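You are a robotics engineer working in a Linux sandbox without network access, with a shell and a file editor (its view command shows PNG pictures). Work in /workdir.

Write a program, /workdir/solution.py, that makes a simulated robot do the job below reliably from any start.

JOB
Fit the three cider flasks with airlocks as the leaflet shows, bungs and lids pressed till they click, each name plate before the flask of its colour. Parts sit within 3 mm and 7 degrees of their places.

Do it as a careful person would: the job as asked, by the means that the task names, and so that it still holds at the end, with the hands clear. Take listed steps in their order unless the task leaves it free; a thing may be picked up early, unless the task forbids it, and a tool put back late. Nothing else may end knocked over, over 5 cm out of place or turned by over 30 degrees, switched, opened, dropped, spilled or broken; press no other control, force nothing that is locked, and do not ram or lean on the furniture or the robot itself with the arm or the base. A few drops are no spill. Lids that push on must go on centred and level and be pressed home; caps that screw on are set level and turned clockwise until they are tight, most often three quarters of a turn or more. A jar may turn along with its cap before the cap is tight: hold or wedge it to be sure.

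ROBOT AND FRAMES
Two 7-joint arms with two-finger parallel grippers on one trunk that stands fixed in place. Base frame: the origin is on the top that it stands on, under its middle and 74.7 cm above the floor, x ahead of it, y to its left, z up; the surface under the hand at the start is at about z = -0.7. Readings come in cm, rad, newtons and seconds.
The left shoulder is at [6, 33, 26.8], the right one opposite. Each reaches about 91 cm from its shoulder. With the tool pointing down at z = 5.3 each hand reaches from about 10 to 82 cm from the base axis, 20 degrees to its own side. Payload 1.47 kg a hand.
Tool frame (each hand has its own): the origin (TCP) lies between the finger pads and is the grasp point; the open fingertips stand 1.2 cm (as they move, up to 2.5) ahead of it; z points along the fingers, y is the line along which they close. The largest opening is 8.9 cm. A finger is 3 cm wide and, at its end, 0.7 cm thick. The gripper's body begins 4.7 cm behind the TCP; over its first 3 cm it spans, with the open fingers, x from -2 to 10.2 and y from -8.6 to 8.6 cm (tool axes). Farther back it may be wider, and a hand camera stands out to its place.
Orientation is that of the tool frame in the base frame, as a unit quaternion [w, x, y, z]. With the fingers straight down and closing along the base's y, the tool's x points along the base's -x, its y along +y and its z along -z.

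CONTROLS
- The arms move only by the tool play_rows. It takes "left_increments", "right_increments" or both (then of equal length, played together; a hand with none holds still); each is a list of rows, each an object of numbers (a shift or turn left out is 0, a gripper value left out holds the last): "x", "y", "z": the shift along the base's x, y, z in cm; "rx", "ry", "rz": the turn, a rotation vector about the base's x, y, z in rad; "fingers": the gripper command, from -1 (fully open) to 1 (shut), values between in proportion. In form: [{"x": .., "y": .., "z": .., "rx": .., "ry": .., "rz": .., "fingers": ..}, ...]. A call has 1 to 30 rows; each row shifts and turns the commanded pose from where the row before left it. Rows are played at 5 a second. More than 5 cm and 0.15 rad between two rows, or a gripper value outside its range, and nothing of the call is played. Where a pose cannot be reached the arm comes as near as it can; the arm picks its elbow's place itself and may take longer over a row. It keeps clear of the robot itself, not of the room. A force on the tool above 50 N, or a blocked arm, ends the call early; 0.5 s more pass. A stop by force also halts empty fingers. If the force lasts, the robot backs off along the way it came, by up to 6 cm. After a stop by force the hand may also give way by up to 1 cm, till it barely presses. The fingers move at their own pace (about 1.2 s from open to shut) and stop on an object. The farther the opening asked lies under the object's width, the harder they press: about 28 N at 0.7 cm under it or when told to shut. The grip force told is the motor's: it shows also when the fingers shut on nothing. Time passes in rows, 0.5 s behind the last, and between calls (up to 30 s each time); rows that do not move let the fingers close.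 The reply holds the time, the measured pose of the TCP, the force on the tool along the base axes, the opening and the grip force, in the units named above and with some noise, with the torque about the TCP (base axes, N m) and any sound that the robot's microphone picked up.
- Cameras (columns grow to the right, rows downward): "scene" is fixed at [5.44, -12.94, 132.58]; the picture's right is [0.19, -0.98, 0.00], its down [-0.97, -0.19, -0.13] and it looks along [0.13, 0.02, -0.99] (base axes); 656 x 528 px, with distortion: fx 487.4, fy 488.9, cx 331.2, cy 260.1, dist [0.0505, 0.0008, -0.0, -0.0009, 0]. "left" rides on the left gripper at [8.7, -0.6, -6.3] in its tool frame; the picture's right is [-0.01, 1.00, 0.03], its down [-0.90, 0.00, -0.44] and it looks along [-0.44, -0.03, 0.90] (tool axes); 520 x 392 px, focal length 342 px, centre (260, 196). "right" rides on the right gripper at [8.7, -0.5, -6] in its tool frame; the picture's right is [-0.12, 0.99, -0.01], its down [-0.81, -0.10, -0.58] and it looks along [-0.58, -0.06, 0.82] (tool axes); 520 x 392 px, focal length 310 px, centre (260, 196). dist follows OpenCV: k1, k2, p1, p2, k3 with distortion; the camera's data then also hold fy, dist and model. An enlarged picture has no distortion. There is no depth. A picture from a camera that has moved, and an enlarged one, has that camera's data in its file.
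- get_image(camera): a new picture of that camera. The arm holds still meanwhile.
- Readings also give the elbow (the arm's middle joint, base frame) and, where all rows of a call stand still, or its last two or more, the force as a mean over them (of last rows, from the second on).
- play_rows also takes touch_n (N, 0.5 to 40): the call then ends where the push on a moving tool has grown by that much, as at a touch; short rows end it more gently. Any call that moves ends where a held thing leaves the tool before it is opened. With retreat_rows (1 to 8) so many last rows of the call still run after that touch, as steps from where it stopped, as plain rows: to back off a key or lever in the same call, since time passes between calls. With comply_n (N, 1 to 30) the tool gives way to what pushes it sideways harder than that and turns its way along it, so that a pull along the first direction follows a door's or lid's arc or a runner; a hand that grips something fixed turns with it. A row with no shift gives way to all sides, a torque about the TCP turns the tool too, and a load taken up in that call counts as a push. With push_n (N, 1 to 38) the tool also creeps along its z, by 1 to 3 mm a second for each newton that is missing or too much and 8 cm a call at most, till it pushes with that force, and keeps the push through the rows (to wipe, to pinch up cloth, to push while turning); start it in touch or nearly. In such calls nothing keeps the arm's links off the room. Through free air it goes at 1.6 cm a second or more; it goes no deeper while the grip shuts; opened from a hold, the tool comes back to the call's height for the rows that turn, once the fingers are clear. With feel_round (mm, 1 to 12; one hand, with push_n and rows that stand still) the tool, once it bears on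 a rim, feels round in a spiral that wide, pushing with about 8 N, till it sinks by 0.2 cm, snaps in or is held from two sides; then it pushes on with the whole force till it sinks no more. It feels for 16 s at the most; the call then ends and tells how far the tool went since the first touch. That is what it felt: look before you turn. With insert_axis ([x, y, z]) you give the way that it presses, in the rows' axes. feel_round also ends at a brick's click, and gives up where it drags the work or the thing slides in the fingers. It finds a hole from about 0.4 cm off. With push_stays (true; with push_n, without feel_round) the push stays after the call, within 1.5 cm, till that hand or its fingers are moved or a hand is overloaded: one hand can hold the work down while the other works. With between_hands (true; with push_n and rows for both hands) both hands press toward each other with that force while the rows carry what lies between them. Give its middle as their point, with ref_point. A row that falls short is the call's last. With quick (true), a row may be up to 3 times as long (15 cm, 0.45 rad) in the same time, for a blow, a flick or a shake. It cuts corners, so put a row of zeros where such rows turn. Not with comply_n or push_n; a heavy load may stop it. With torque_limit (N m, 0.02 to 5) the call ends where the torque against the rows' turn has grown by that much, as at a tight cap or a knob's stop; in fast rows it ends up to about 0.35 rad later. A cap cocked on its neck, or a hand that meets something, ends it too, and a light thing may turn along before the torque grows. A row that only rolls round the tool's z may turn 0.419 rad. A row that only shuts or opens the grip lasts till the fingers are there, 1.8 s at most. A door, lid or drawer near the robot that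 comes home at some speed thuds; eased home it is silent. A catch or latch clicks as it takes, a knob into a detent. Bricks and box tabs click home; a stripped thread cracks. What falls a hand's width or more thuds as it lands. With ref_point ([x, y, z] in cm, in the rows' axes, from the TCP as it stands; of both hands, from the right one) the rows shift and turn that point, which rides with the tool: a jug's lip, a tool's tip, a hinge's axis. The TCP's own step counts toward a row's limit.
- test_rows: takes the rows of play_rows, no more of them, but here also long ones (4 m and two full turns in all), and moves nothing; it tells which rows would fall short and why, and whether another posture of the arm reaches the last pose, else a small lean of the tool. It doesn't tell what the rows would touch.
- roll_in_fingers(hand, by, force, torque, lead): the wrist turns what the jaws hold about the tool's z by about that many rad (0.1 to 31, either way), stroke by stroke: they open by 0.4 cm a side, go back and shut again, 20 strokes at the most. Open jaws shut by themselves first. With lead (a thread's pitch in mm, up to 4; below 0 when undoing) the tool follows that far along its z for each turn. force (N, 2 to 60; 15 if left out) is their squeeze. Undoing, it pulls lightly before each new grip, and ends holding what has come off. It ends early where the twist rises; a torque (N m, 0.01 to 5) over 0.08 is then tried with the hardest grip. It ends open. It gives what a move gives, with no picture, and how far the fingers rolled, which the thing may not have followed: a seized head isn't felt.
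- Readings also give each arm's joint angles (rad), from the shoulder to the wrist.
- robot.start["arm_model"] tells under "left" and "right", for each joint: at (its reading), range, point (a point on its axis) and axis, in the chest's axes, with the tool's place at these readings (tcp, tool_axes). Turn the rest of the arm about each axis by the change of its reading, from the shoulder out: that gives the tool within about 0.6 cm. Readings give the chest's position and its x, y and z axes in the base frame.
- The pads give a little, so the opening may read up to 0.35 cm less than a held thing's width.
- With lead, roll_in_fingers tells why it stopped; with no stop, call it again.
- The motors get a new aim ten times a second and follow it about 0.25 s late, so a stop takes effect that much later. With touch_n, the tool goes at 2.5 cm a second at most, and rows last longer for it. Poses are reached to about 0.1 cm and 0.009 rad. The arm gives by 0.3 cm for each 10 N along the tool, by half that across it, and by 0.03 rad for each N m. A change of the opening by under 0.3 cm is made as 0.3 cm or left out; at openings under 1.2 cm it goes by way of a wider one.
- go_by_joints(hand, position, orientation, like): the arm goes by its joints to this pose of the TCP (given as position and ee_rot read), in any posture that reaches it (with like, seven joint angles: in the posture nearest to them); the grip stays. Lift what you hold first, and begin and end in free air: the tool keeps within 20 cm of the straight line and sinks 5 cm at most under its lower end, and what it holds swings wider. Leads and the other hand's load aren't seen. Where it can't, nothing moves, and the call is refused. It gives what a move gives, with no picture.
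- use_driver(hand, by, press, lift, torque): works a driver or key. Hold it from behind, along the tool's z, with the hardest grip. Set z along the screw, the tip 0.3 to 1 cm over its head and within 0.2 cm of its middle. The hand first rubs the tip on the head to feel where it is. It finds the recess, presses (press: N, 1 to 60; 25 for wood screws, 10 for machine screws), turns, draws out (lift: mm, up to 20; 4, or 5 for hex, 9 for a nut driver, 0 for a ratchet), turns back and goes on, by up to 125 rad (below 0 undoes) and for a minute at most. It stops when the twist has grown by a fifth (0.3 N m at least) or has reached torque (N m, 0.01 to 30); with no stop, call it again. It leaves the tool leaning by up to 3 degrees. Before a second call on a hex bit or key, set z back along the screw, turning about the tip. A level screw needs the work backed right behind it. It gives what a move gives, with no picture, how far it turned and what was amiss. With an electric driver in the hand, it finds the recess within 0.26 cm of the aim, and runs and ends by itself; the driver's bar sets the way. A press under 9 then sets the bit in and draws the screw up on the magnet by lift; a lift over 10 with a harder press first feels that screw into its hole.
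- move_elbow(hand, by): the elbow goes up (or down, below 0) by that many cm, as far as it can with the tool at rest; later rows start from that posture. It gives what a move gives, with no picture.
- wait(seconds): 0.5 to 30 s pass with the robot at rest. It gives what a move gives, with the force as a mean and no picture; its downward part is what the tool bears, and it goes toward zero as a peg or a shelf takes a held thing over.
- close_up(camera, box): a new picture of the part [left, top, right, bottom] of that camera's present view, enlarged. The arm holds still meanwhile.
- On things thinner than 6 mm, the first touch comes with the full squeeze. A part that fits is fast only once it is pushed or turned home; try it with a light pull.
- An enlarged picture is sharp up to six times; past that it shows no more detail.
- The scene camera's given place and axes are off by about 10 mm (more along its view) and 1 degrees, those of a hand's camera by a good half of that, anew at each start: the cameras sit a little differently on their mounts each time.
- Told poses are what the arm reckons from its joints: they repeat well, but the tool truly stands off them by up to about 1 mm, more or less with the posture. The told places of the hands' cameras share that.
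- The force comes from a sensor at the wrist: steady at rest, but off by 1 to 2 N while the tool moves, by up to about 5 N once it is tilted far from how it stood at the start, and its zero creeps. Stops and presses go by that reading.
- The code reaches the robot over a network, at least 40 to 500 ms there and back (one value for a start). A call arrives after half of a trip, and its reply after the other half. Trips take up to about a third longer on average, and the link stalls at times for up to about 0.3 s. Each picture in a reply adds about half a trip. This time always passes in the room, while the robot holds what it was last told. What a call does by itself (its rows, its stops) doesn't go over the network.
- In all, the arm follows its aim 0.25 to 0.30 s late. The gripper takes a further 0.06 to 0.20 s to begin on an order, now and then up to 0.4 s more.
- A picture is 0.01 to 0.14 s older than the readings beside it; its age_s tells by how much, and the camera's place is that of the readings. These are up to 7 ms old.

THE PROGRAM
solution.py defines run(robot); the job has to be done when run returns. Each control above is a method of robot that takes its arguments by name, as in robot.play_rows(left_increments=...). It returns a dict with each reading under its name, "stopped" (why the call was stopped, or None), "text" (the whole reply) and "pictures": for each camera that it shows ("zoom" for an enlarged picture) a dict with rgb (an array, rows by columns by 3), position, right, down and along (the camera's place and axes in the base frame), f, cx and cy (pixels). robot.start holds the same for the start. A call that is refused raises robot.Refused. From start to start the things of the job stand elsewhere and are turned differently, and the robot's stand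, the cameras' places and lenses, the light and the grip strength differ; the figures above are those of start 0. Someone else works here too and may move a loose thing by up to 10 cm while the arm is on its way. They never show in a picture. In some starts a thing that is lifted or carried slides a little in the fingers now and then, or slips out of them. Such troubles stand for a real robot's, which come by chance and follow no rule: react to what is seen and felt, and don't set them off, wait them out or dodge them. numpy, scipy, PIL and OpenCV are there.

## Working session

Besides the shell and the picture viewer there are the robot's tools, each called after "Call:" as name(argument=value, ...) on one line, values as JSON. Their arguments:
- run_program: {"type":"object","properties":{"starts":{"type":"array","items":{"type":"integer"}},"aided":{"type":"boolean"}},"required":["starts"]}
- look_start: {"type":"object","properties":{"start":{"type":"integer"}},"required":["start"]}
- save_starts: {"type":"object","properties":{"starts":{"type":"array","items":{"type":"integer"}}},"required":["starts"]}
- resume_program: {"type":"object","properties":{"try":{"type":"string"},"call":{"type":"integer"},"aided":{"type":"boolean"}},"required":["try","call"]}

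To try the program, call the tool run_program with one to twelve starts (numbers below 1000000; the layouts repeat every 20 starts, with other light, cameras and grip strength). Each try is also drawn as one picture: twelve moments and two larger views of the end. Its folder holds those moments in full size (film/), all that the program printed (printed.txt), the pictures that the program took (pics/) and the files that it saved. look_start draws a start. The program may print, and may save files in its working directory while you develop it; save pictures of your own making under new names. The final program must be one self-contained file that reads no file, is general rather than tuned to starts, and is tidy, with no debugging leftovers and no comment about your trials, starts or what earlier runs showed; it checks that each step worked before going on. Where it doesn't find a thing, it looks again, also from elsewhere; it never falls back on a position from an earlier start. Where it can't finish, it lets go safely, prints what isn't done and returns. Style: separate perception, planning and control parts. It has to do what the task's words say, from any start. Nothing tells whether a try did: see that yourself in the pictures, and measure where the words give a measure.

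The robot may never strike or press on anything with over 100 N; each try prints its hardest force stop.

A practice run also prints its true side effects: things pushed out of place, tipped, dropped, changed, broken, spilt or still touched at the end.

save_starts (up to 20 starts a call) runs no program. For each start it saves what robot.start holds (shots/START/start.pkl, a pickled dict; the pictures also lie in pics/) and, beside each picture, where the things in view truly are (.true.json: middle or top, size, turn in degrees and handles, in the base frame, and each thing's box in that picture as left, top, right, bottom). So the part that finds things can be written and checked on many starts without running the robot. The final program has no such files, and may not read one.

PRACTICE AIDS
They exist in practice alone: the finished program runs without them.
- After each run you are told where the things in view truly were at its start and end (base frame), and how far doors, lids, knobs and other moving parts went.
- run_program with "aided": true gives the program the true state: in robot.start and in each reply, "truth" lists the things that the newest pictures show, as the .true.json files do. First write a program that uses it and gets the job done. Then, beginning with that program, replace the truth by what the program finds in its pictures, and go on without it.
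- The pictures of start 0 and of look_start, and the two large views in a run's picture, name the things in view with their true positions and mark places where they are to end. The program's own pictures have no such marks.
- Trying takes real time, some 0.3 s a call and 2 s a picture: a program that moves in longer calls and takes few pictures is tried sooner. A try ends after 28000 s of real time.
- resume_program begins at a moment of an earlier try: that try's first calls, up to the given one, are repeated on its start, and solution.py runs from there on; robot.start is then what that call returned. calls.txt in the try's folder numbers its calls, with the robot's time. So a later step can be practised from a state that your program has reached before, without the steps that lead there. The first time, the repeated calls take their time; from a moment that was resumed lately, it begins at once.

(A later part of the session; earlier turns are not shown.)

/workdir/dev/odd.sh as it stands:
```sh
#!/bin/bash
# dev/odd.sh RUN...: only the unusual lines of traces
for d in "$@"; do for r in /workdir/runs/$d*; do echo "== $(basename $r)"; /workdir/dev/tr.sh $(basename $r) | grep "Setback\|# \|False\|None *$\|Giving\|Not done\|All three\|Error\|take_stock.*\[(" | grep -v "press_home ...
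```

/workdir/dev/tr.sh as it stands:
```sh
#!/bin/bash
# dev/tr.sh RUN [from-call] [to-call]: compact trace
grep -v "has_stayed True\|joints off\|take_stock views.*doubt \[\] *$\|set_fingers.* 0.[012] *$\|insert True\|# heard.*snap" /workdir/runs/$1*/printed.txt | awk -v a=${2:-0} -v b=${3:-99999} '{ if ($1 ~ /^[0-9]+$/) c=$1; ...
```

```bash
cd /workdir/tmp; wc -l d11.txt d1.txt; for n in 1 11; do grep "next_transfer" d$n.txt | head -4 | cut -c1-220; done; cat ../dev/mock.py | cut -c1-220; cd ../dev; ./tr.sh 028_start111 | grep -v "look_at\|take_stock" | head -60
```

```text
   37 d11.txt
  203 d1.txt
  240 total
  34    0 next_transfer ======== left yellow name plate@[13.1   0.5   1.86]/0 w4.5 tilt 23->23 seat True (2s)
  59    0 next_transfer ======== left red name plate@[26.1   6.6   1.86]/0 w4.5 tilt 15->15 seat True 
  84    0 next_transfer ======== right green name plate@[19.6   3.5   1.86]/0 w4.5 tilt 0->0 seat True 
 110    0 next_transfer ======== left bung@[82.5  24.9   0.56]/0 w3.8 tilt 15->15 seat True 
  31    0 next_transfer ======== right yellow name plate@[ 1.3  10.8   2.85]/0 w4.9 tilt 0->0 seat True (3s)
  57    0 next_transfer ======== left red name plate@[16.7  14.5   2.85]/0 w0.8 tilt 38->38 seat True (4s)
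"""kinematic stand-in: pictures come from the nearest logged view"""
from off import *
class Mock:
    class Refused(Exception): pass
    def __init__(s,run):
        L=pickle.load(open(run+'/log.pkl','rb')); s.start=L['start']; s.L=L['log']; s.state={k:v for k,v in s.start.items() if k!='pictures'}; s.A={k:Arm(k,s.start) for k in('left','right')}; s.n=0
    def put(s,h,q):
        T=s.A[h].tool_at(q); x,y,z,w=Rotation.from_matrix(T[:3,:3]).as_quat()
        s.state.update({h+'_position':T[:3,3],h+'_ee_rot':[w,x,y,z],h+'_joint angles':np.array(q),'stopped':None,'text':''}); s.A[h].read(s.state); s.n+=1; assert s.n<3000; return dict(s.state)
    def go_by_joints(s,hand,position,orientation,like): return s.put(hand,np.array(like))
    def wait(s,seconds): return dict(s.state)
    def get_image(s,camera):
        a=s.A[camera]; C=a.tool@a.mount
        return dict(pictures={camera:min((l['pic'] for l in s.L if l['cam']==camera),key=lambda p:length(p['position']-C[:3,3]))})
    def play_rows(s,**k):
        h='left' if 'left_increments' in k else 'right'; a=s.A[h]; T=a.tool; P=[]; assert 1<=len(k[h+'_increments'])<=30
        for r in k[h+'_increments']:
            sh=np.array([r.get(c,0) for c in 'xyz']); tu=np.array([r.get('r'+c,0) for c in 'xyz']); assert length(sh)<=5 and length(tu)<=.15
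            T=nudged(T,sh,tu); P.append(T)
            if 'fingers' in r: s.state[h+'_gripper_width']=(1-r['fingers'])*4.44
        q=a.follow(a.posture,P); assert q is not None
        return s.put(h,q[-1])
 4 8 calibrate [36.95 0.49 -0.34] 1.018 0.67 
 4 8 find_rack rack@[36.95 0.49 8.68]/0 (2s)
 24 51 calibrate [36.78 -0.07 -0.04] 1.008 0.68 
 24 51 match_plates [red yellow green] 
 # refused go_by_joints it found no way there; nothing moved
 78 380 sink 6.0 -> 0.06 c0 
 80 384 calibrate [36.79 -0.07 0.02] 1.006 0.68 
 80 384 ==== right yellow@[1.21 10.88 2.94]/0 w4.8 tilt 8->8 seat True
 84 397 follow_up yellow@[1.31 10.71 2.94]/0 err[0.01 -0.09 0.04]/0 s0.67 l0.66
 89 406 set_fingers 3.65 -> 4.85 27.5 
 96 417 find_held moved [0.03 -0. 0.03] 0.0deg err[-0.01 0. -0.01]/0 
 96 417 rack_offset [0.04 -0.06 0.] 
 98 422 sink 4.0 -> 0.90 c0 
 99 424 sink 8.0 -> -0.03 c0 
 100 425 sink 8 -> 0.00 c0 
 104 429 rack_offset [0.03 -0.1 0.] 
 104 429 find_seated [0.01 0.02 0.]/0 err[-0.09 -0.03 0.04]/0 
 105 432 ==== left red@[16.64 14.6 2.94]/0 w0.8 tilt 38->38 seat True
 111 449 follow_up red@[16.64 14.56 2.94]/0 err[-0.06 0.06 0.04]/0 s0.61 l0.47
 116 459 set_fingers -0.39 -> 0.79 27.7 
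 123 474 sink 4.0 -> -0.06 c0 
 126 478 set_fingers -0.39 -> 0.79 28.1 
 127 478 find_standing moved [0.87 0.02 0.] err[0.87 -0.03 0.05]/0 
 127 478 rack_offset [0.24 -0.03 -0.] 
 130 482 sink 4.0 -> 1.09 c0 
 131 484 sink 8.0 -> 1.08 c0 
 134 488 sink 4.0 -> 1.11 c0 
 135 489 sink 8.0 -> 1.09 c0 
 138 493 sink 4.0 -> 1.10 c0 
 139 495 sink 8.0 -> 1.10 c0 
 142 499 sink 4.0 -> 1.08 c0 
 143 500 sink 8.0 -> 1.08 c0 
 146 505 sink 4.0 -> 0.93 c0 
 147 506 sink 8.0 -> 0.71 c0 
 147 506 insert_edge_on False c0 
 151 514 sink 4.0 -> 0.05 c0 
 154 518 set_fingers -0.39 -> 0.79 27.6 
 155 518 find_standing moved [0.74 0.03 0.] err[0.74 -0.02 0.05]/0 
 155 518 rack_offset [0.22 -0.05 0.] 
 158 523 sink 4.0 -> 1.06 c0 
 159 524 sink 8.0 -> 1.06 c0 
 162 528 sink 4.0 -> 1.07 c0 
 163 530 sink 8.0 -> 1.07 c0 
 166 534 sink 4.0 -> 1.05 c0 
 167 535 sink 8.0 -> 1.05 c0 
 170 539 sink 4.0 -> 1.05 c0 
 171 541 sink 8.0 -> 1.03 c0 
 174 546 sink 4.0 -> -0.05 c0 
 174 546 insert_edge_on True c0 
 175 547 sink 8 -> 0.00 c0 
 179 551 rack_offset [0.19 0.02 -0.] 
 179 551 find_seated [-0.01 -0.04 0.]/0 err[-0.04 0.05 0.04]/0 
 180 555 ==== right green@[8.87 12.75 2.94]/0 w4.8 tilt 0->0 seat True
 186 570 follow_up green@[8.96 12.6 2.94]/0 err[-0.04 -0.1 0.04]/0 s0.67 l0.47
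 191 580 set_fingers 3.65 -> 4.85 28.1 
 198 590 find_held moved [0.02 -0. 0.02] 0.1deg err[-0.07 -0.07 -0.04]/0 
 198 590 rack_offset [-0.01 -0.08 0.] 
 200 595 sink 4.0 -> -0.03 c0 
 201 597 sink 8 -> 0.00 c0 
 205 600 rack_offset [-0.03 -0.1 0.] 
```

Call:
run_program(starts=[130,131,135,137,138,139], aided=true)

```text
start 130: the program ran to its end; ended at 920 s after 546 calls; force stops 0; side effects: none; picture: runs/045_start130/film.png
truly, at the start (base frame, cm): airlock cup middle [88.9, 5.3, 3.2], turned -41.0 degrees; airlock bell middle [57.0, -8.7, 1.3], turned -134.0 degrees; red name plate middle [10.0, 14.4, 2.3], turned 25.0 degrees; airlock cup middle [73.6, -17.3, 3.2], turned 134.0 degrees; airlock bell middle [44.4, 21.8, 1.3], turned -95.0 degrees; yellow name plate middle [16.6, 17.4, 2.3], turned 25.0 degrees; airlock cup middle [41.6, -9.9, 3.2], turned -149.0 degrees; airlock bell middle [74.9, 18.1, 1.3], turned 55.0 degrees; green name plate middle [3.4, 11.3, 2.3], turned 25.0 degrees; rubber bung middle [22.0, -7.6, 1.0], turned 101.0 degrees; airlock lid middle [10.7, -19.4, 0.7], turned -141.0 degrees; rubber bung middle [31.9, -8.3, 1.0], turned -108.0 degrees; airlock lid middle [51.1, -12.4, 0.7], turned -175.0 degrees; rubber bung middle [-6.9, -9.9, 1.0], turned -7.0 degrees; airlock lid middle [31.7, -17.5, 0.7], turned -158.0 degrees; airlock rest middle [65.1, 4.7, 2.2], turned 178.0 degrees
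truly, at the end (base frame, cm): airlock cup middle [33.7, 1.6, 18.7], turned 170.0 degrees; red name plate middle [45.3, 10.7, 2.2], turned 180.0 degrees; airlock cup middle [45.3, 1.5, 18.7], turned 164.0 degrees; airlock bell middle [22.0, 1.5, 20.9], turned -138.0 degrees; yellow name plate middle [33.7, 10.7, 2.2], turned 180.0 degrees; airlock cup middle [22.0, 1.6, 18.7], turned -135.0 degrees; green name plate middle [22.1, 10.8, 2.2], turned -1.0 degrees; rubber bung middle [45.3, 1.5, 16.1], turned 150.0 degrees; airlock lid middle [22.0, 1.6, 22.3], turned -115.0 degrees; rubber bung middle [33.7, 1.6, 16.1], turned -114.0 degrees; airlock lid middle [33.7, 1.6, 22.3], turned -144.0 degrees; rubber bung middle [22.0, 1.7, 16.1], turned 33.0 degrees; airlock lid middle [45.3, 1.5, 22.3], turned -160.0 degrees
3.00 0.0 
 445  777 rack_offset [-0.06  0.11  0.  ] 
 445  777 find_seated [-0.   -0.03  0.  ]/0 err[ 0.12  0.07 -0.08]/0 
 446  778 next_transfer ======== right lid@[ 51.19 -12.29   0.76]/0 w4.0 tilt 0->0 seat True 
 447  780 set_fingers 5.27 -> 5.28 0.0 
  # joints off 450 right [ 0.43  0.07  0.    1.6  -0.    1.47 -0.09] [ 0.56  0.07 -0.14  1.6   0.01  1.47 -0.1 ] None
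 452  789 follow_up lid@[ 50.97 -12.56   0.76]/0 err[-0.13 -0.16  0.06]/0 share 1.00 like 0.57 losses 1 
 454  793 has_stayed True 
 457  797 set_fingers 2.47 -> 4.09 27.9 
 464  806 find_held moved [0.04 0.06 0.13] 0.1deg err[ 0.02 -0.11 -0.13]/0 
 464  806 rack_offset [ 0.03 -0.16  0.  ] 
 466  809 centre [ 0.01  0.01 -0.01] 
 466  809 insert True clicks 3 
 467  810 set_fingers 4.79 -> 4.79 0.0 
 469  812 set_fingers 1.50 -> 1.49 0.1 
  # heard 471 snap
 471  817 sink 40 -> 0.17 side [-0.02  0.2 ] clicks 4 
 471  817 press_home None clicks 4 
 475  821 next_transfer ======== left lid@[ 31.73 -17.48   0.76]/0 w4.0 tilt 0->0 seat True 
 476  822 set_fingers 5.27 -> 5.31 0.0 
 481  831 follow_up lid@[ 31.76 -17.46   0.76]/0 err[0.06 0.04 0.06]/0 share 1.00 like 0.47 losses 1 
 483  835 has_stayed True 
 486  839 set_fingers 2.47 -> 4.09 27.5 
 493  848 find_held moved [-0.12 -0.12  0.33] 0.0deg err[ 0.1   0.12 -0.28]/0 
 493  848 rack_offset [0.17 0.12 0.  ] 
 500  855 centre [-0.03 -0.01  0.02] 
 500  855 insert True clicks 4 
 501  856 set_fingers 4.79 -> 4.75 0.1 
 503  858 set_fingers 1.50 -> 1.49 0.0 
  # heard 505 snap
 505  863 sink 40 -> 0.10 side [ 0.04 -0.04] clicks 5 
 505  863 press_home None clicks 5 
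 509  867 next_transfer ======== left lid@[ 10.59 -19.34   0.76]/0 w4.0 tilt 15->15 seat True 
 510  869 set_fingers 5.27 -> 5.25 0.0 
 515  878 follow_up lid@[ 10.73 -19.29   0.76]/0 err[0.03 0.11 0.06]/0 share 1.00 like 0.50 losses 1 
 517  883 has_stayed True 
 520  887 set_fingers 2.47 -> 3.73 28.1 
 527  895 find_held moved [-0.   -0.12  0.42] 0.1deg err[-0.07  0.17 -0.35]/0 
 527  895 rack_offset [-0.06  0.09  0.  ] 
 529  896 find_held moved [ 0.02 -0.   -0.01] 0.1deg err[-0.07  0.12 -0.3 ]/1 
 529  896 rack_offset [-0.09  0.09  0.  ] 
 535  902 centre [-0.04 -0.01 -0.03] 
 535  902 insert True clicks 5 
 536  904 set_fingers 4.67 -> 4.72 0.0 
 538  906 set_fingers 1.50 -> 1.52 0.0 
  # heard 540 snap
 540  911 sink 40 -> 0.15 side [ 0.03 -0.13] clicks 6 
 540  911 press_home None clicks 6 
All three flasks are fitted.
  # calls 546 pics 80 sim 920 robot wall 868 own 210

start 131: the program ran to its end; ended at 846 s after 472 calls; force stops 0; side effects: none; picture: runs/045_start131/film.png
truly, at the start (base frame, cm): airlock cup middle [53.2, -15.1, 3.9], turned 123.0 degrees; airlock bell middle [84.6, 1.8, 1.8], turned 74.0 degrees; red name plate middle [16.7, 14.5, 2.9], turned -166.0 degrees; airlock cup middle [60.7, 13.4, 3.9], turned 34.0 degrees; airlock bell middle [75.2, -9.1, 1.8], turned -53.0 degrees; yellow name plate middle [1.3, 10.8, 2.9], turned -166.0 degrees; airlock cup middle [46.3, 9.6, 3.9], turned 37.0 degrees; airlock bell middle [78.5, -22.8, 1.8], turned 121.0 degrees; green name plate middle [9.0, 12.7, 2.9], turned 14.0 degrees; rubber bung middle [16.5, -13.9, 1.5], turned 59.0 degrees; airlock lid middle [43.5, -13.4, 1.2], turned -154.0 degrees; rubber bung middle [5.2, -17.6, 1.5], turned 146.0 degrees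; airlock lid middle [38.8, -29.9, 1.2], turned -145.0 degrees; rubber bung middle [-15.9, 3.5, 1.5], turned -1.0 degrees; airlock lid middle [32.5, -13.3, 1.2], turned -84.0 degrees
truly, at the end (base frame, cm): airlock cup middle [49.4, -3.5, 20.7], turned 135.0 degrees; red name plate middle [49.8, 6.3, 2.8], turned 177.0 degrees; airlock cup middle [36.7, -2.9, 20.7], turned 0.0 degrees; airlock bell middle [24.2, -2.5, 23.1], turned -100.0 degrees; yellow name plate middle [37.1, 6.9, 2.8], turned 177.0 degrees; airlock cup middle [24.1, -2.4, 20.7], turned 5.0 degrees; green name plate middle [24.5, 7.4, 2.8], turned -3.0 degrees; rubber bung middle [36.7, -3.0, 17.9], turned 88.0 degrees; airlock lid middle [36.7, -2.9, 24.7], turned -139.0 degrees; rubber bung middle [49.4, -3.5, 17.9], turned 83.0 degrees; airlock lid middle [49.4, -3.5, 24.7], turned -124.0 degrees; rubber bung middle [24.1, -2.4, 17.9], turned 74.0 degrees; airlock lid middle [24.1, -2.4, 24.7], turned -83.0 degrees
rack_offset [-0.06  0.02  0.  ] 
 369  687 centre [-0.01 -0.04  0.  ] 
 369  687 insert True clicks 3 
 370  688 set_fingers 3.18 -> 3.21 0.0 
 373  690 rack_offset [-0.07 -0.    0.  ] 
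 373  690 find_seated [-0.01 -0.01  0.  ]/0 err[-0.07 -0.04  0.03]/0 
 374  692 next_transfer ======== right lid@[ 43.46 -13.42   1.28]/0 w4.3 tilt 0->0 seat True 
 375  694 set_fingers 5.63 -> 5.60 0.0 
 378  700 follow_up lid@[ 43.44 -13.39   1.28]/0 err[-0.06  0.01  0.08]/0 share 1.00 like 0.54 losses 0 
 380  704 has_stayed True 
 383  709 set_fingers 2.83 -> 4.20 28.3 
 390  717 find_held moved [-0.03  0.03  0.05] 0.1deg err[0.01 0.02 0.03]/1 
 390  717 rack_offset [0.06 0.1  0.  ] 
 394  723 centre [0.03 0.01 0.02] 
 394  723 insert True clicks 3 
 395  724 set_fingers 5.03 -> 5.04 0.0 
 397  727 set_fingers 1.50 -> 1.53 0.0 
  # heard 399 snap
 399  732 sink 40 -> -0.03 side [0.04 0.06] clicks 4 
 399  732 press_home None clicks 4 
 403  736 next_transfer ======== right lid@[ 38.78 -29.82   1.28]/0 w4.3 tilt 0->0 seat True 
 404  738 set_fingers 5.63 -> 5.56 0.0 
 407  744 follow_up lid@[ 38.78 -29.87   1.28]/0 err[-0.02  0.03  0.08]/0 share 1.00 like 0.46 losses 0 
 409  749 has_stayed True 
 412  753 set_fingers 2.83 -> 4.24 27.9 
 419  762 find_held moved [-0.06  0.03  0.03] 0.1deg err[0.02 0.05 0.01]/0 
 419  762 rack_offset [0.11 0.07 0.  ] 
 421  766 centre [-0.02 -0.    0.03] 
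 421  766 insert True clicks 4 
 422  767 set_fingers 5.03 -> 5.04 0.0 
 424  770 set_fingers 1.50 -> 1.53 0.1 
  # heard 426 snap
 426  775 sink 40 -> 0.03 side [0.05 0.05] clicks 5 
 426  775 press_home None clicks 5 
 430  780 next_transfer ======== left lid@[ 32.58 -13.22   1.28]/0 w4.3 tilt 15->15 seat True 
 431  783 set_fingers 5.63 -> 5.60 0.0 
 436  794 follow_up lid@[ 32.58 -13.23   1.28]/0 err[0.08 0.07 0.08]/0 share 1.00 like 0.48 losses 0 
 438  798 has_stayed True 
 441  803 set_fingers 2.83 -> 4.05 28.1 
 448  811 find_held moved [ 0.08 -0.11  0.05] 0.1deg err[ 0.02  0.03 -0.03]/0 
 448  811 rack_offset [0.07 0.05 0.  ] 
 461  825 centre [ 0.01 -0.02 -0.03] 
 461  825 insert True clicks 5 
 462  827 set_fingers 5.03 -> 5.04 0.1 
 464  830 set_fingers 1.50 -> 1.53 0.1 
  # heard 466 snap
 466  834 sink 40 -> -0.08 side [ 0.06 -0.15] clicks 6 
 466  834 press_home None clicks 6 
  # joints off 471 left [-0.21 -0.03  0.06  1.27 -0.    1.87  0.  ] [ 0.31 -0.03 -0.44  1.27 -0.02  1.87  0.02] None
All three flasks are fitted.
  # calls 472 pics 67 sim 846 robot wall 792 own 200

start 135: the program ran to its end; ended at 905 s after 600 calls; force stops 0; side effects: none; picture: runs/045_start135/film.png
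truly, at the start (base frame, cm): airlock cup middle [19.2, -10.1, 3.8], turned 145.0 degrees; airlock bell middle [36.0, 8.8, 1.6], turned -92.0 degrees; red name plate middle [17.1, -46.1, 2.8], turned 120.0 degrees; airlock cup middle [35.6, 19.7, 3.8], turned -5.0 degrees; airlock bell middle [52.5, -8.9, 1.6], turned 129.0 degrees; yellow name plate middle [21.2, -53.2, 2.8], turned -58.0 degrees; airlock cup middle [14.5, 5.8, 3.8], turned -65.0 degrees; airlock bell middle [40.6, -55.6, 1.6], turned -156.0 degrees; green name plate middle [25.3, -60.2, 2.8], turned -60.0 degrees; rubber bung middle [44.3, 5.5, 1.3], turned -124.0 degrees; airlock lid middle [43.4, -3.1, 1.0], turned -157.0 degrees; rubber bung middle [44.8, -16.1, 1.3], turned 110.0 degrees; airlock lid middle [33.9, -76.3, 1.0], turned -97.0 degrees; rubber bung middle [60.0, -36.2, 1.3], turned -74.0 degrees; airlock lid middle [49.2, -27.3, 1.0], turned 152.0 degrees; airlock rest middle [23.7, 9.5, 1.2], turned -94.0 degrees
truly, at the end (base frame, cm): airlock cup middle [36.8, -39.7, 21.2], turned 91.0 degrees; red name plate middle [23.5, -15.0, 2.7], turned 97.0 degrees; airlock cup middle [35.3, -26.7, 21.2], turned -58.0 degrees; yellow name plate middle [25.0, -27.9, 2.7], turned 97.0 degrees; airlock cup middle [33.7, -13.7, 21.2], turned 94.0 degrees; green name plate middle [26.6, -41.0, 2.7], turned -83.0 degrees; rubber bung middle [35.2, -26.7, 18.3], turned -148.0 degrees; airlock lid middle [35.3, -26.7, 25.4], turned 179.0 degrees; rubber bung middle [33.7, -13.7, 18.3], turned 104.0 degrees; airlock lid middle [36.8, -39.7, 25.4], turned -47.0 degrees; rubber bung middle [36.8, -39.7, 18.3], turned -82.0 degrees; airlock lid middle [33.7, -13.7, 25.4], turned 69.0 degrees
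752 rack_offset [0.06 0.03 0.  ] 
 493  761 centre [-0.01 -0.03  0.05] 
 493  761 insert True clicks 3 
 494  762 set_fingers 3.29 -> 3.24 0.1 
 497  764 rack_offset [0.13 0.06 0.  ] 
 497  764 find_seated [ 0.09 -0.12  0.  ]/0 err[-0.06  0.05  0.06]/0 
 498  766 next_transfer ======== left lid@[43.46 -3.04  1.12]/0 w4.5 tilt 15->15 seat True 
 499  769 set_fingers 5.78 -> 5.80 0.1 
 504  778 follow_up lid@[43.33 -3.01  1.12]/0 err[-0.07  0.09  0.12]/0 share 1.00 like 0.57 losses 1 
 506  782 has_stayed True 
 509  786 set_fingers 2.98 -> 4.28 27.6 
 516  794 find_held moved [ 0.13 -0.02  0.12] 0.1deg err[ 0.    0.02 -0.01]/0 
 516  794 rack_offset [0.03 0.05 0.  ] 
 525  802 centre [ 0.01 -0.   -0.02] 
 525  802 insert True clicks 3 
 526  804 set_fingers 5.18 -> 5.18 0.1 
 528  806 set_fingers 1.50 -> 1.48 0.1 
  # heard 530 snap
 530  812 sink 40 -> -0.08 side [ 0.03 -0.08] clicks 4 
 530  812 press_home None clicks 4 
 534  816 next_transfer ======== left lid@[ 49.16 -27.33   1.12]/0 w4.5 tilt 15->15 seat True 
 535  818 set_fingers 5.78 -> 5.80 0.0 
 538  822 follow_up lid@[ 49.12 -27.23   1.12]/0 err[-0.08  0.07  0.12]/0 share 1.00 like 0.56 losses 1 
 540  826 has_stayed True 
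 543  830 set_fingers 2.98 -> 4.43 27.4 
 550  840 find_held moved [0.03 0.   0.13] 0.1deg err[ 0.06  0.07 -0.09]/0 
 550  840 rack_offset [0.11 0.11 0.  ] 
 552  843 centre [-0.01 -0.02  0.04] 
 552  843 insert True clicks 4 
 553  844 set_fingers 5.18 -> 5.15 0.1 
 555  847 set_fingers 1.50 -> 1.55 0.1 
  # heard 557 snap
 557  852 sink 40 -> -0.09 side [ 0.02 -0.2 ] clicks 5 
 557  852 press_home None clicks 5 
 561  856 next_transfer ======== right lid@[ 33.92 -76.37   1.12]/0 w4.5 tilt 0->0 seat True 
 562  858 set_fingers 5.78 -> 5.76 0.0 
  # joints off 563 left [-0.37  0.26  0.27  0.89 -0.05  1.92 -1.09] [-0.28  0.26  0.14  0.89 -0.01  1.92 -1.1 ] None
 567  865 follow_up lid@[ 33.94 -76.28   1.12]/0 err[0.04 0.02 0.12]/0 share 1.00 like 0.53 losses 1 
 569  870 has_stayed True 
 572  873 set_fingers 2.98 -> 4.61 28.0 
 579  881 find_held moved [0.04 0.03 0.18] 0.2deg err[-0.03  0.06 -0.02]/0 
 579  881 rack_offset [ 0.   -0.04  0.  ] 
 590  891 centre [-0.02 -0.02  0.04] 
 590  891 insert True clicks 5 
 591  892 set_fingers 5.31 -> 5.29 0.0 
 593  894 set_fingers 1.50 -> 1.48 0.1 
  # heard 595 snap
 595  899 sink 40 -> -0.00 side [0.1 0.1] clicks 6 
 595  899 press_home None clicks 6 
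All three flasks are fitted.
  # calls 600 pics 77 sim 905 robot wall 871 own 200

start 137: the program ran to its end; ended at 1254 s after 665 calls; force stops 0; side effects: none; picture: runs/045_start137/film.png
truly, at the start (base frame, cm): airlock cup middle [9.9, -9.5, 2.9], turned -121.0 degrees; airlock bell middle [61.8, -26.9, 0.9], turned 48.0 degrees; red name plate middle [33.8, -59.5, 1.9], turned -86.0 degrees; airlock cup middle [11.9, 13.2, 2.9], turned 89.0 degrees; airlock bell middle [16.3, 6.8, 0.9], turned 24.0 degrees; yellow name plate middle [34.1, -67.1, 1.9], turned -88.0 degrees; airlock cup middle [17.5, -23.7, 2.9], turned 122.0 degrees; airlock bell middle [49.9, -26.9, 0.9], turned 129.0 degrees; green name plate middle [33.5, -51.9, 1.9], turned 92.0 degrees; rubber bung middle [40.4, 7.0, 0.6], turned 19.0 degrees; airlock lid middle [45.2, -3.2, 0.3], turned 54.0 degrees; rubber bung middle [49.9, -48.8, 0.6], turned -123.0 degrees; rubber bung middle [46.4, 17.1, 0.6], turned 149.0 degrees; airlock lid middle [62.1, -36.5, 0.3], turned 127.0 degrees; leaflet middle [61.7, 24.6, 12.9], turned -78.0 degrees; airlock rest middle [27.0, 12.6, 1.8], turned -83.0 degrees
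truly, at the end (base frame, cm): airlock cup middle [32.5, -7.5, 19.2], turned -97.0 degrees; red name plate middle [23.1, -9.1, 1.8], turned -80.0 degrees; airlock cup middle [34.6, -19.5, 19.2], turned 37.0 degrees; yellow name plate middle [24.9, -21.2, 1.9], turned 100.0 degrees; airlock cup middle [36.6, -31.6, 19.2], turned 136.0 degrees; green name plate middle [27.1, -33.2, 1.8], turned 100.0 degrees; rubber bung middle [32.5, -7.5, 16.4], turned 1.0 degrees; airlock lid middle [36.6, -31.6, 23.0], turned 131.0 degrees; rubber bung middle [36.6, -31.6, 16.4], turned -98.0 degrees; airlock lid middle [32.5, -7.5, 23.0], turned -7.0 degrees; rubber bung middle [34.5, -19.6, 16.4], turned 114.0 degrees; airlock lid middle [34.6, -19.5, 23.0], turned -147.0 degrees
t_fingers 1.50 -> 1.51 0.1 
  # heard 565 snap
 565 1072 sink 40 -> -0.03 side [ 0.15 -0.09] clicks 4 
 565 1072 press_home None clicks 4 
 569 1077 next_transfer ======== right lid@[ 21.11 -44.81   0.32]/0 w4.2 tilt 15->15 seat True 
 570 1081 set_fingers 5.49 -> 5.52 0.0 
 573 1086 follow_up lid@[ 21.08 -44.65   0.32]/0 err[-0.12  0.05  0.02]/0 share 1.00 like 0.56 losses 3 
 575 1090 has_stayed True 
 578 1095 set_fingers 2.69 -> 4.16 28.3 
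 585 1106 find_held moved [-0.01  0.01  0.72] 5.3deg err[-0.1  -0.03 -0.06]/5 
 585 1106 rack_offset [-0.06  0.02 -0.  ] 
 587 1107 find_held moved [ 0.  0. -0.] 0.1deg err[-0.12 -0.1  -0.04]/0 
 587 1107 rack_offset [-0.05  0.02  0.  ] 
 594 1116 centre [ 0.   -0.04 -0.01] 
 594 1116 insert True clicks 4 
 595 1118 set_fingers 4.89 -> 4.91 0.0 
 597 1121 set_fingers 1.50 -> 1.51 0.0 
  # heard 599 snap
 599 1126 sink 40 -> -0.07 side [0.26 0.27] clicks 5 
 599 1126 press_home None clicks 5 
 603 1131 next_transfer ======== right lid@[ 29.8  -45.11   0.32]/0 w4.2 tilt 0->0 seat True 
 604 1133 set_fingers 5.49 -> 5.48 0.1 
 607 1138 follow_up lid@[ 30.28 -45.56   0.32]/180 err[-0.02  0.04  0.02]/180 share 1.00 like 0.47 losses 3 
Setback: the lid does not lie as it was seen.
 608 1142 next_transfer ======== right lid@[ 30.28 -45.56   0.32]/180 w4.8 tilt 0->73 seat False (6s)
 609 1149 set_fingers 6.07 -> 6.09 0.1 
 612 1156 follow_up lid@[ 30.36 -45.68   0.32]/180 err[ 0.06 -0.08  0.02]/180 share 1.00 like 0.46 losses 3 
 614 1161 has_stayed True 
 617 1166 set_fingers 3.27 -> 4.81 27.9 
 625 1182 find_held moved [-0.04  0.02 -0.22] 0.2deg err[ 0.02 -0.   -0.01]/111 
 627 1186 sink 4.0 -> -0.06 side [-0.01  0.  ] clicks 5 
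 628 1188 set_fingers 5.47 -> 5.48 0.1 
 631 1195 next_transfer ======== right lid@[ 56.84 -13.8    1.36]/107 w4.8 tilt 32->75 seat True (2s)
 632 1198 set_fingers 6.07 -> 6.09 0.0 
 636 1205 follow_up lid@[ 56.91 -13.99   1.36]/107 err[0.01 0.01 0.06]/107 share 1.00 like 0.58 losses 3 
 638 1208 has_stayed True 
 641 1214 set_fingers 3.27 -> 4.68 27.8 
 649 1228 find_held moved [0.02 0.04 0.11] 0.1deg err[-0.11  0.05 -0.08]/1 
 649 1228 rack_offset [0. 0. 0.] 
 654 1235 centre [-0.01  0.02 -0.02] 
 654 1235 insert True clicks 5 
 655 1237 set_fingers 5.47 -> 5.48 0.1 
 657 1240 set_fingers 1.50 -> 1.47 0.0 
  # heard 659 snap
 659 1244 sink 40 -> -0.12 side [0.14 0.01] clicks 6 
 659 1244 press_home None clicks 6 
All three flasks are fitted.
  # calls 665 pics 92 sim 1254 robot wall 1161 own 203

start 138: the program ran to its end; ended at 736 s after 468 calls; force stops 0; side effects: none; picture: runs/045_start138/film.png
truly, at the start (base frame, cm): airlock cup middle [47.9, -5.1, 3.4], turned 129.0 degrees; airlock bell middle [16.4, -6.4, 1.4], turned -132.0 degrees; red name plate middle [41.3, -63.6, 2.5], turned 138.0 degrees; airlock cup middle [37.8, 8.0, 3.4], turned -32.0 degrees; airlock bell middle [35.3, 21.1, 1.4], turned 87.0 degrees; yellow name plate middle [30.1, -53.5, 2.5], turned 138.0 degrees; airlock cup middle [49.1, 19.3, 3.4], turned -162.0 degrees; green name plate middle [35.7, -58.5, 2.5], turned 139.0 degrees; rubber bung middle [51.5, -29.7, 1.1], turned -31.0 degrees; airlock lid middle [43.2, 16.1, 0.8], turned 80.0 degrees; rubber bung middle [58.1, -41.7, 1.1], turned -13.0 degrees; airlock lid middle [57.1, -53.3, 0.8], turned -111.0 degrees; rubber bung middle [49.7, -73.7, 1.1], turned 63.0 degrees; airlock lid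 middle [54.5, -7.9, 0.8], turned 29.0 degrees; airlock rest middle [28.9, 11.5, 1.0], turned -82.0 degrees; leaflet middle [66.1, 19.9, 12.6], turned -84.0 degrees
truly, at the end (base frame, cm): airlock cup middle [39.7, -34.6, 19.5], turned 92.0 degrees; red name plate middle [27.0, -11.9, 2.4], turned -82.0 degrees; airlock cup middle [36.4, -10.6, 19.5], turned -54.0 degrees; yellow name plate middle [28.7, -23.8, 2.4], turned 97.0 degrees; airlock cup middle [38.1, -22.6, 19.5], turned 161.0 degrees; airlock bell middle [36.6, -10.6, 21.8], turned -85.0 degrees; green name plate middle [30.3, -35.9, 2.4], turned -82.0 degrees; rubber bung middle [38.1, -22.6, 16.8], turned -25.0 degrees; airlock lid middle [38.1, -22.6, 23.3], turned 44.0 degrees; rubber bung middle [36.4, -10.6, 16.8], turned 40.0 degrees; airlock lid middle [39.7, -34.6, 23.3], turned -90.0 degrees; rubber bung middle [39.7, -34.6, 16.8], turned 102.0 degrees; airlock lid middle [36.4, -10.6, 23.3], turned 8.0 degrees
rs 1.69 -> 2.36 23.8 
 346  573 find_held moved [ 0.01  0.02 -0.07] 0.1deg err[-0.13 -0.05  0.01]/0 
 346  573 rack_offset [ 0.   -0.05  0.  ] 
 359  586 centre [0.04 0.03 0.01] 
 359  586 insert True clicks 3 
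 360  587 set_fingers 3.09 -> 3.08 0.0 
 363  589 rack_offset [ 0.05 -0.03  0.  ] 
 363  589 find_seated [-0.05 -0.09  0.  ]/0 err[-0.13  0.04  0.01]/0 
 364  590 next_transfer ======== right lid@[43.04 16.08  0.84]/0 w4.2 tilt 0->0 seat True 
 365  592 set_fingers 5.45 -> 5.48 0.1 
 368  598 follow_up lid@[43.06 16.12  0.84]/0 err[-0.14  0.02  0.04]/0 share 1.00 like 0.52 losses 0 
 370  602 has_stayed True 
 373  606 set_fingers 2.65 -> 4.28 27.3 
 380  614 find_held moved [ 0.03  0.02 -0.08] 0.2deg err[-0.03 -0.04  0.04]/0 
 380  614 rack_offset [ 0.   -0.04  0.  ] 
 386  620 centre [-0.01 -0.   -0.06] 
 386  620 insert True clicks 3 
 387  622 set_fingers 4.98 -> 4.96 0.1 
 389  624 set_fingers 1.50 -> 1.48 0.1 
  # heard 391 snap
 391  629 sink 40 -> -0.06 side [ 0.06 -0.04] clicks 4 
 391  629 press_home None clicks 4 
 395  632 next_transfer ======== left lid@[54.34 -7.9   0.84]/0 w4.2 tilt 0->0 seat True 
 396  634 set_fingers 5.45 -> 5.40 0.1 
 402  647 follow_up lid@[54.39 -7.97  0.84]/0 err[-0.11 -0.07  0.04]/0 share 1.00 like 0.54 losses 0 
 404  651 has_stayed True 
 407  655 set_fingers 2.65 -> 4.16 28.2 
 414  663 find_held moved [-0.03  0.07 -0.02] 0.1deg err[-0.11 -0.07 -0.05]/0 
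 414  663 rack_offset [0.03 0.   0.  ] 
 424  673 centre [-0.01 -0.05 -0.1 ] 
 424  673 insert True clicks 4 
 425  675 set_fingers 4.86 -> 4.84 0.0 
 427  677 set_fingers 1.50 -> 1.44 0.0 
  # heard 429 snap
 429  682 sink 40 -> -0.03 side [ 0.11 -0.03] clicks 5 
 429  682 press_home None clicks 5 
 433  686 next_transfer ======== right lid@[ 57.08 -53.42   0.84]/0 w4.2 tilt 0->0 seat True 
 434  688 set_fingers 5.45 -> 5.48 0.1 
 439  698 follow_up lid@[ 57.07 -53.21   0.84]/0 err[-0.03  0.09  0.04]/0 share 1.00 like 0.54 losses 0 
 441  702 has_stayed True 
 444  706 set_fingers 2.65 -> 4.24 27.7 
 451  714 find_held moved [ 0.02  0.02 -0.07] 0.1deg err[-0.07  0.06  0.03]/1 
 451  714 rack_offset [ 0.   -0.03  0.  ] 
 458  721 centre [-0.02 -0.02  0.02] 
 458  721 insert True clicks 5 
 459  722 set_fingers 4.94 -> 4.92 0.1 
 461  724 set_fingers 1.50 -> 1.52 0.0 
  # heard 463 snap
 463  729 sink 40 -> -0.05 side [ 0.1  -0.03] clicks 6 
 463  729 press_home None clicks 6 
All three flasks are fitted.
  # calls 468 pics 65 sim 736 robot wall 723 own 142

start 139: the program ran to its end; ended at 983 s after 588 calls; force stops 0; side effects: none; picture: runs/045_start139/film.png
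truly, at the start (base frame, cm): airlock cup middle [27.3, -11.2, 3.4], turned -100.0 degrees; airlock bell middle [45.3, -9.4, 1.0], turned 172.0 degrees; red name plate middle [8.8, -66.6, 2.1], turned 73.0 degrees; airlock cup middle [12.0, -17.4, 3.1], turned 165.0 degrees; airlock bell middle [34.8, -52.7, 1.0], turned 152.0 degrees; yellow name plate middle [6.5, -74.1, 2.1], turned -107.0 degrees; airlock cup middle [46.0, -2.4, 3.1], turned -44.0 degrees; airlock bell middle [37.1, 21.3, 1.0], turned -94.0 degrees; green name plate middle [11.0, -59.1, 2.1], turned -107.0 degrees; rubber bung middle [40.4, 7.4, 0.7], turned 155.0 degrees; airlock lid middle [48.5, 5.4, 0.4], turned -23.0 degrees; rubber bung middle [40.8, -26.4, 0.7], turned -28.0 degrees; airlock lid middle [48.8, -35.1, 0.4], turned 147.0 degrees; rubber bung middle [28.1, -63.8, 0.7], turned 160.0 degrees; airlock lid middle [16.9, -74.6, 0.4], turned -32.0 degrees; airlock rest middle [31.4, 2.3, 0.6], turned -99.0 degrees
truly, at the end (base frame, cm): airlock cup middle [32.2, -20.5, 19.9], turned -94.0 degrees; red name plate middle [22.5, -18.9, 2.0], turned -100.0 degrees; airlock cup middle [28.1, -45.4, 19.9], turned 37.0 degrees; yellow name plate middle [20.5, -31.3, 2.0], turned 81.0 degrees; airlock cup middle [30.2, -33.0, 19.9], turned -68.0 degrees; green name plate middle [18.3, -43.8, 2.0], turned -100.0 degrees; rubber bung middle [30.1, -33.0, 17.1], turned -114.0 degrees; airlock lid middle [30.2, -33.0, 23.9], turned 72.0 degrees; rubber bung middle [32.2, -20.6, 17.1], turned -37.0 degrees; airlock lid middle [32.2, -20.5, 23.9], turned -144.0 degrees; rubber bung middle [28.1, -45.4, 17.1], turned 177.0 degrees; airlock lid middle [28.1, -45.4, 23.9], turned 20.0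 degrees
 hand): the held thing left the tool; the commanded pose is now the measured one
 507  857 look_at [ 48.79 -35.02   1.22] [('right', array([ 69.08, -35.24,  41.78]))] 
 509  859 look_at [ 48.79 -35.02   1.22] [('right', array([ 47.48, -26.48,  45.7 ]))] 
 509  859 take_stock views 2 missing [] doubt [lid@[ 62.27 -18.86   1.55]/107] (3s)
 510  865 next_transfer ======== right lid@[ 52.2  -33.13   0.47]/0 w4.3 tilt 0->0 seat True 
 511  867 set_fingers 5.63 -> 5.66 0.1 
 514  872 follow_up lid@[ 52.21 -33.1    0.47]/0 err[0.01 0.   0.07]/0 share 1.00 like 0.48 losses 4 
 516  877 has_stayed True 
 519  882 set_fingers 2.83 -> 4.29 27.5 
  # heard 521 thud
Setback: the lid has left the fingers.
  # stop 523 stopped in row 1 (right hand): the held thing left the tool; the commanded pose is now the measured one
 526  890 look_at [ 52.17 -33.14   1.22] [('right', array([ 69.47, -19.77,  40.89]))] 
 528  893 look_at [ 52.17 -33.14   1.22] [('right', array([ 50.92, -23.74,  45.52]))] 
 528  893 take_stock views 2 missing [] doubt [] (3s)
 529  898 next_transfer ======== right lid@[ 52.01 -31.53   0.47]/0 w4.3 tilt 0->0 seat True 
 530  900 set_fingers 5.63 -> 5.66 0.1 
 533  905 follow_up lid@[ 52.03 -31.47   0.47]/0 err[0.03 0.03 0.07]/0 share 1.00 like 0.51 losses 5 
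 535  910 has_stayed True 
 538  914 set_fingers 2.83 -> 4.29 27.7 
 545  922 find_held moved [ 0.08 -0.    0.06] 0.0deg err[ 0.02  0.11 -0.03]/0 
 545  922 rack_offset [-0.06  0.12 -0.  ] 
 550  928 centre [-0.01 -0.03 -0.02] 
 550  928 insert True clicks 4 
 551  929 set_fingers 5.03 -> 4.99 0.1 
 553  931 set_fingers 1.50 -> 1.48 0.1 
  # heard 555 snap
 555  936 sink 40 -> -0.05 side [0.17 0.09] clicks 5 
 555  936 press_home None clicks 5 
 559  940 next_transfer ======== right lid@[ 16.87 -74.63   0.47]/0 w4.3 tilt 0->0 seat True 
 560  942 set_fingers 5.63 -> 5.66 0.0 
 564  948 follow_up lid@[ 16.99 -74.62   0.47]/0 err[ 0.09 -0.02  0.07]/0 share 1.00 like 0.54 losses 5 
 566  952 has_stayed True 
 569  956 set_fingers 2.83 -> 4.25 27.8 
 576  965 find_held moved [-0.02  0.    0.04] 0.1deg err[0.09 0.02 0.02]/0 
 576  965 rack_offset [ 0.08 -0.03 -0.  ] 
 578  968 centre [-0.   -0.01 -0.03] 
 578  968 insert True clicks 5 
 579  969 set_fingers 5.03 -> 5.07 0.0 
 581  972 set_fingers 1.50 -> 1.48 0.0 
  # heard 583 snap
 583  976 sink 40 -> -0.04 side [ 0.   -0.07] clicks 6 
 583  976 press_home None clicks 6 
All three flasks are fitted.
  # calls 588 pics 86 sim 983 robot wall 904 own 183
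```

```bash
cd /workdir/dev; ./odd.sh 045 | grep -v "take_stock\|# calls"; python liddrop.py 045
```

```text
== 045_start130
 # refused go_by_joints it found no way there; nothing moved
Setback: the bung is not home.
 208 413 has_stayed False 
Setback: the bung has been moved.
All three flasks are fitted.
== 045_start131
 # refused go_by_joints it found no way there; nothing moved
 # refused go_by_joints it found no way there; nothing moved
 # refused go_by_joints it found no way there; nothing moved
 # stop 203 stopped in row 10 (left hand): it sank and bears again, or is held from two sides
All three flasks are fitted.
== 045_start135
 # refused go_by_joints it found no way there; nothing moved
 # refused go_by_joints it found no way there; nothing moved
 # refused go_by_joints it found no way there; nothing moved
Setback: the right arm has no free way.
 # refused go_by_joints it found no way there; nothing moved
 # refused go_by_joints it found no way there; nothing moved
 186 323 insert_edge_on False c0 
Setback: the bung is not home.
 351 560 has_stayed False 
Setback: the cup has been moved.
 # refused go_by_joints it found no way there; nothing moved
All three flasks are fitted.
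== 045_start137
 89 192 insert_edge_on False c0 
 # stop 302 stopped in row 10 (left hand): it sank and bears again, or is held from two sides
 # heard 380 thud
Setback: the bell has left the fingers.
 420 782 ==== left lid@[45.12 -3.28 0.32]/0 w4.2 tilt 0->0 seat False (4s)
 445 838 ==== right bell@[39.05 0.42 0.32]/90 w2.4 tilt 61->30 seat False 
 # stop 509 stopped in row 5 (left hand): the held thing left the tool
 # heard 509 thud
Setback: the lid has left the fingers.
 # heard 534 thud
 # heard 535 thud
Setback: the lid has left the fingers.
Setback: the lid does not lie as it was seen.
 608 1142 ==== right lid@[30.28 -45.56 0.32]/180 w4.8 tilt 0->73 seat False (6s)
All three flasks are fitted.
== 045_start138
All three flasks are fitted.
== 045_start139
 # stop 278 stopped in row 7 (left hand): the held thing left the tool
 # heard 278 thud
Setback: the cup has left the fingers.
 # stop 313 stopped in row 10 (right hand): it sank and bears again, or is held from two sides
 # stop 335 stopped in row 2 (right hand): the held thing left the tool
 # heard 336 thud, thud
Setback: the bell has left the fingers.
 # stop 386 stopped in row 7 (right hand): the held thing left the tool
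 # heard 386 thud, thud
Setback: the bell has left the fingers.
 # heard 502 thud
Setback: the lid has left the fingers.
 # stop 504 stopped in row 1 (right hand): the held thing left the tool
 # heard 521 thud
Setback: the lid has left the fingers.
 # stop 523 stopped in row 1 (right hand): the held thing left the tool
All three flasks are fitted.
130 467 r s0.92 t +0 w4.43 lid [-0.01 -0.01] 0 fall 0.5 bell [-0.05 -0.09] shift [+0.00 +0.00] 0 end [-0.05 -0.09]
130 501 l s0.92 t +0 w4.43 lid [+0.12 +0.07] 0 fall 0.7 bell [+0.22 +0.01] shift [+0.00 +0.00] 0 end [+0.22 +0.01]
130 536 l s0.92 t+15 w4.04 lid [+0.01 +0.01] 0 fall 0.7 bell [+0.03 +0.10] shift [+0.03 +0.10] 0 end [+0.03 +0.10]
131 395 r s1.01 t +0 w4.18 lid [-0.00 -0.00] 0 fall 0.5 bell [+0.13 -0.04] shift [+0.00 +0.00] 0 end [+0.13 -0.04]
131 422 r s1.01 t +0 w4.18 lid [-0.11 -0.03] 0 fall 0.6 bell [-0.12 +0.08] shift [+0.00 +0.00] 0 end [-0.02 +0.10]
131 462 l s1.01 t-14 w4.03 lid [+0.01 +0.08] 0 fall 0.5 bell [+0.00 +0.00] shift [+0.00 +0.00] 0 end [+0.14 -0.04]
135 526 l s1.04 t+15 w4.10 lid [-0.09 +0.07] 0 fall 0.5 bell [-0.11 +0.09] shift [+0.00 +0.00] 0 end [-0.01 +0.10]
135 553 l s1.04 t+14 w4.25 lid [+0.02 +0.04] 0 fall 0.6 bell [-0.01 -0.10] shift [+0.00 +0.00] 0 end [-0.01 -0.10]
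135 591 r s1.04 t +0 w4.42 lid [-0.05 -0.02] 0 fall 0.7 bell [+0.11 +0.08] shift [+0.00 +0.00] 0 end [+0.11 +0.08]
137 561 r s0.97 t +0 w4.44 lid [+0.05 -0.01] 0 fall 0.7 bell [-0.19 +0.12] shift [+0.00 +0.00] 0 end [-0.29 +0.13]
137 595 r s0.97 t -9 w3.94 lid [-0.06 +0.03] 0 fall 0.6 bell [+0.00 +0.00] shift [+0.04 -0.36] 0 end [+0.04 -0.36]
137 655 r s0.97 t+74 w4.80 lid [+0.03 +0.02] 1 fall 0.6 bell [+0.00 +0.00] shift [+0.00 +0.00] 0 end [+0.00 +0.00]
138 387 r s0.97 t +0 w4.43 lid [-0.04 +0.03] 0 fall 0.4 bell [-0.06 +0.08] shift [+0.00 +0.00] 0 end [-0.06 +0.08]
138 425 l s0.97 t +0 w4.31 lid [+0.07 +0.02] 0 fall 0.5 bell [-0.04 +0.09] shift [+0.08 -0.18] 0 end [+0.08 -0.18]
138 459 r s0.97 t +0 w4.39 lid [-0.03 +0.07] 0 fall 0.5 bell [-0.01 +0.10] shift [-0.13 +0.18] 0 end [-0.13 +0.18]
139 483 r s1.01 t+15 w4.22 lid [-0.04 +0.03] 1 fall 0.5 bell [+0.00 +0.00] shift [+0.00 +0.00] 0 end [+0.06 +0.08]
139 551 r s1.01 t +0 w4.26 lid [-0.12 -0.08] 0 fall 0.6 bell [-0.10 +0.02] shift [+0.00 +0.00] 0 end [-0.02 -0.10]
139 579 r s1.01 t +0 w4.22 lid [+0.07 -0.06] 0 fall 0.6 bell [+0.14 -0.02] shift [+0.00 +0.00] 0 end [+0.00 +0.00]
```

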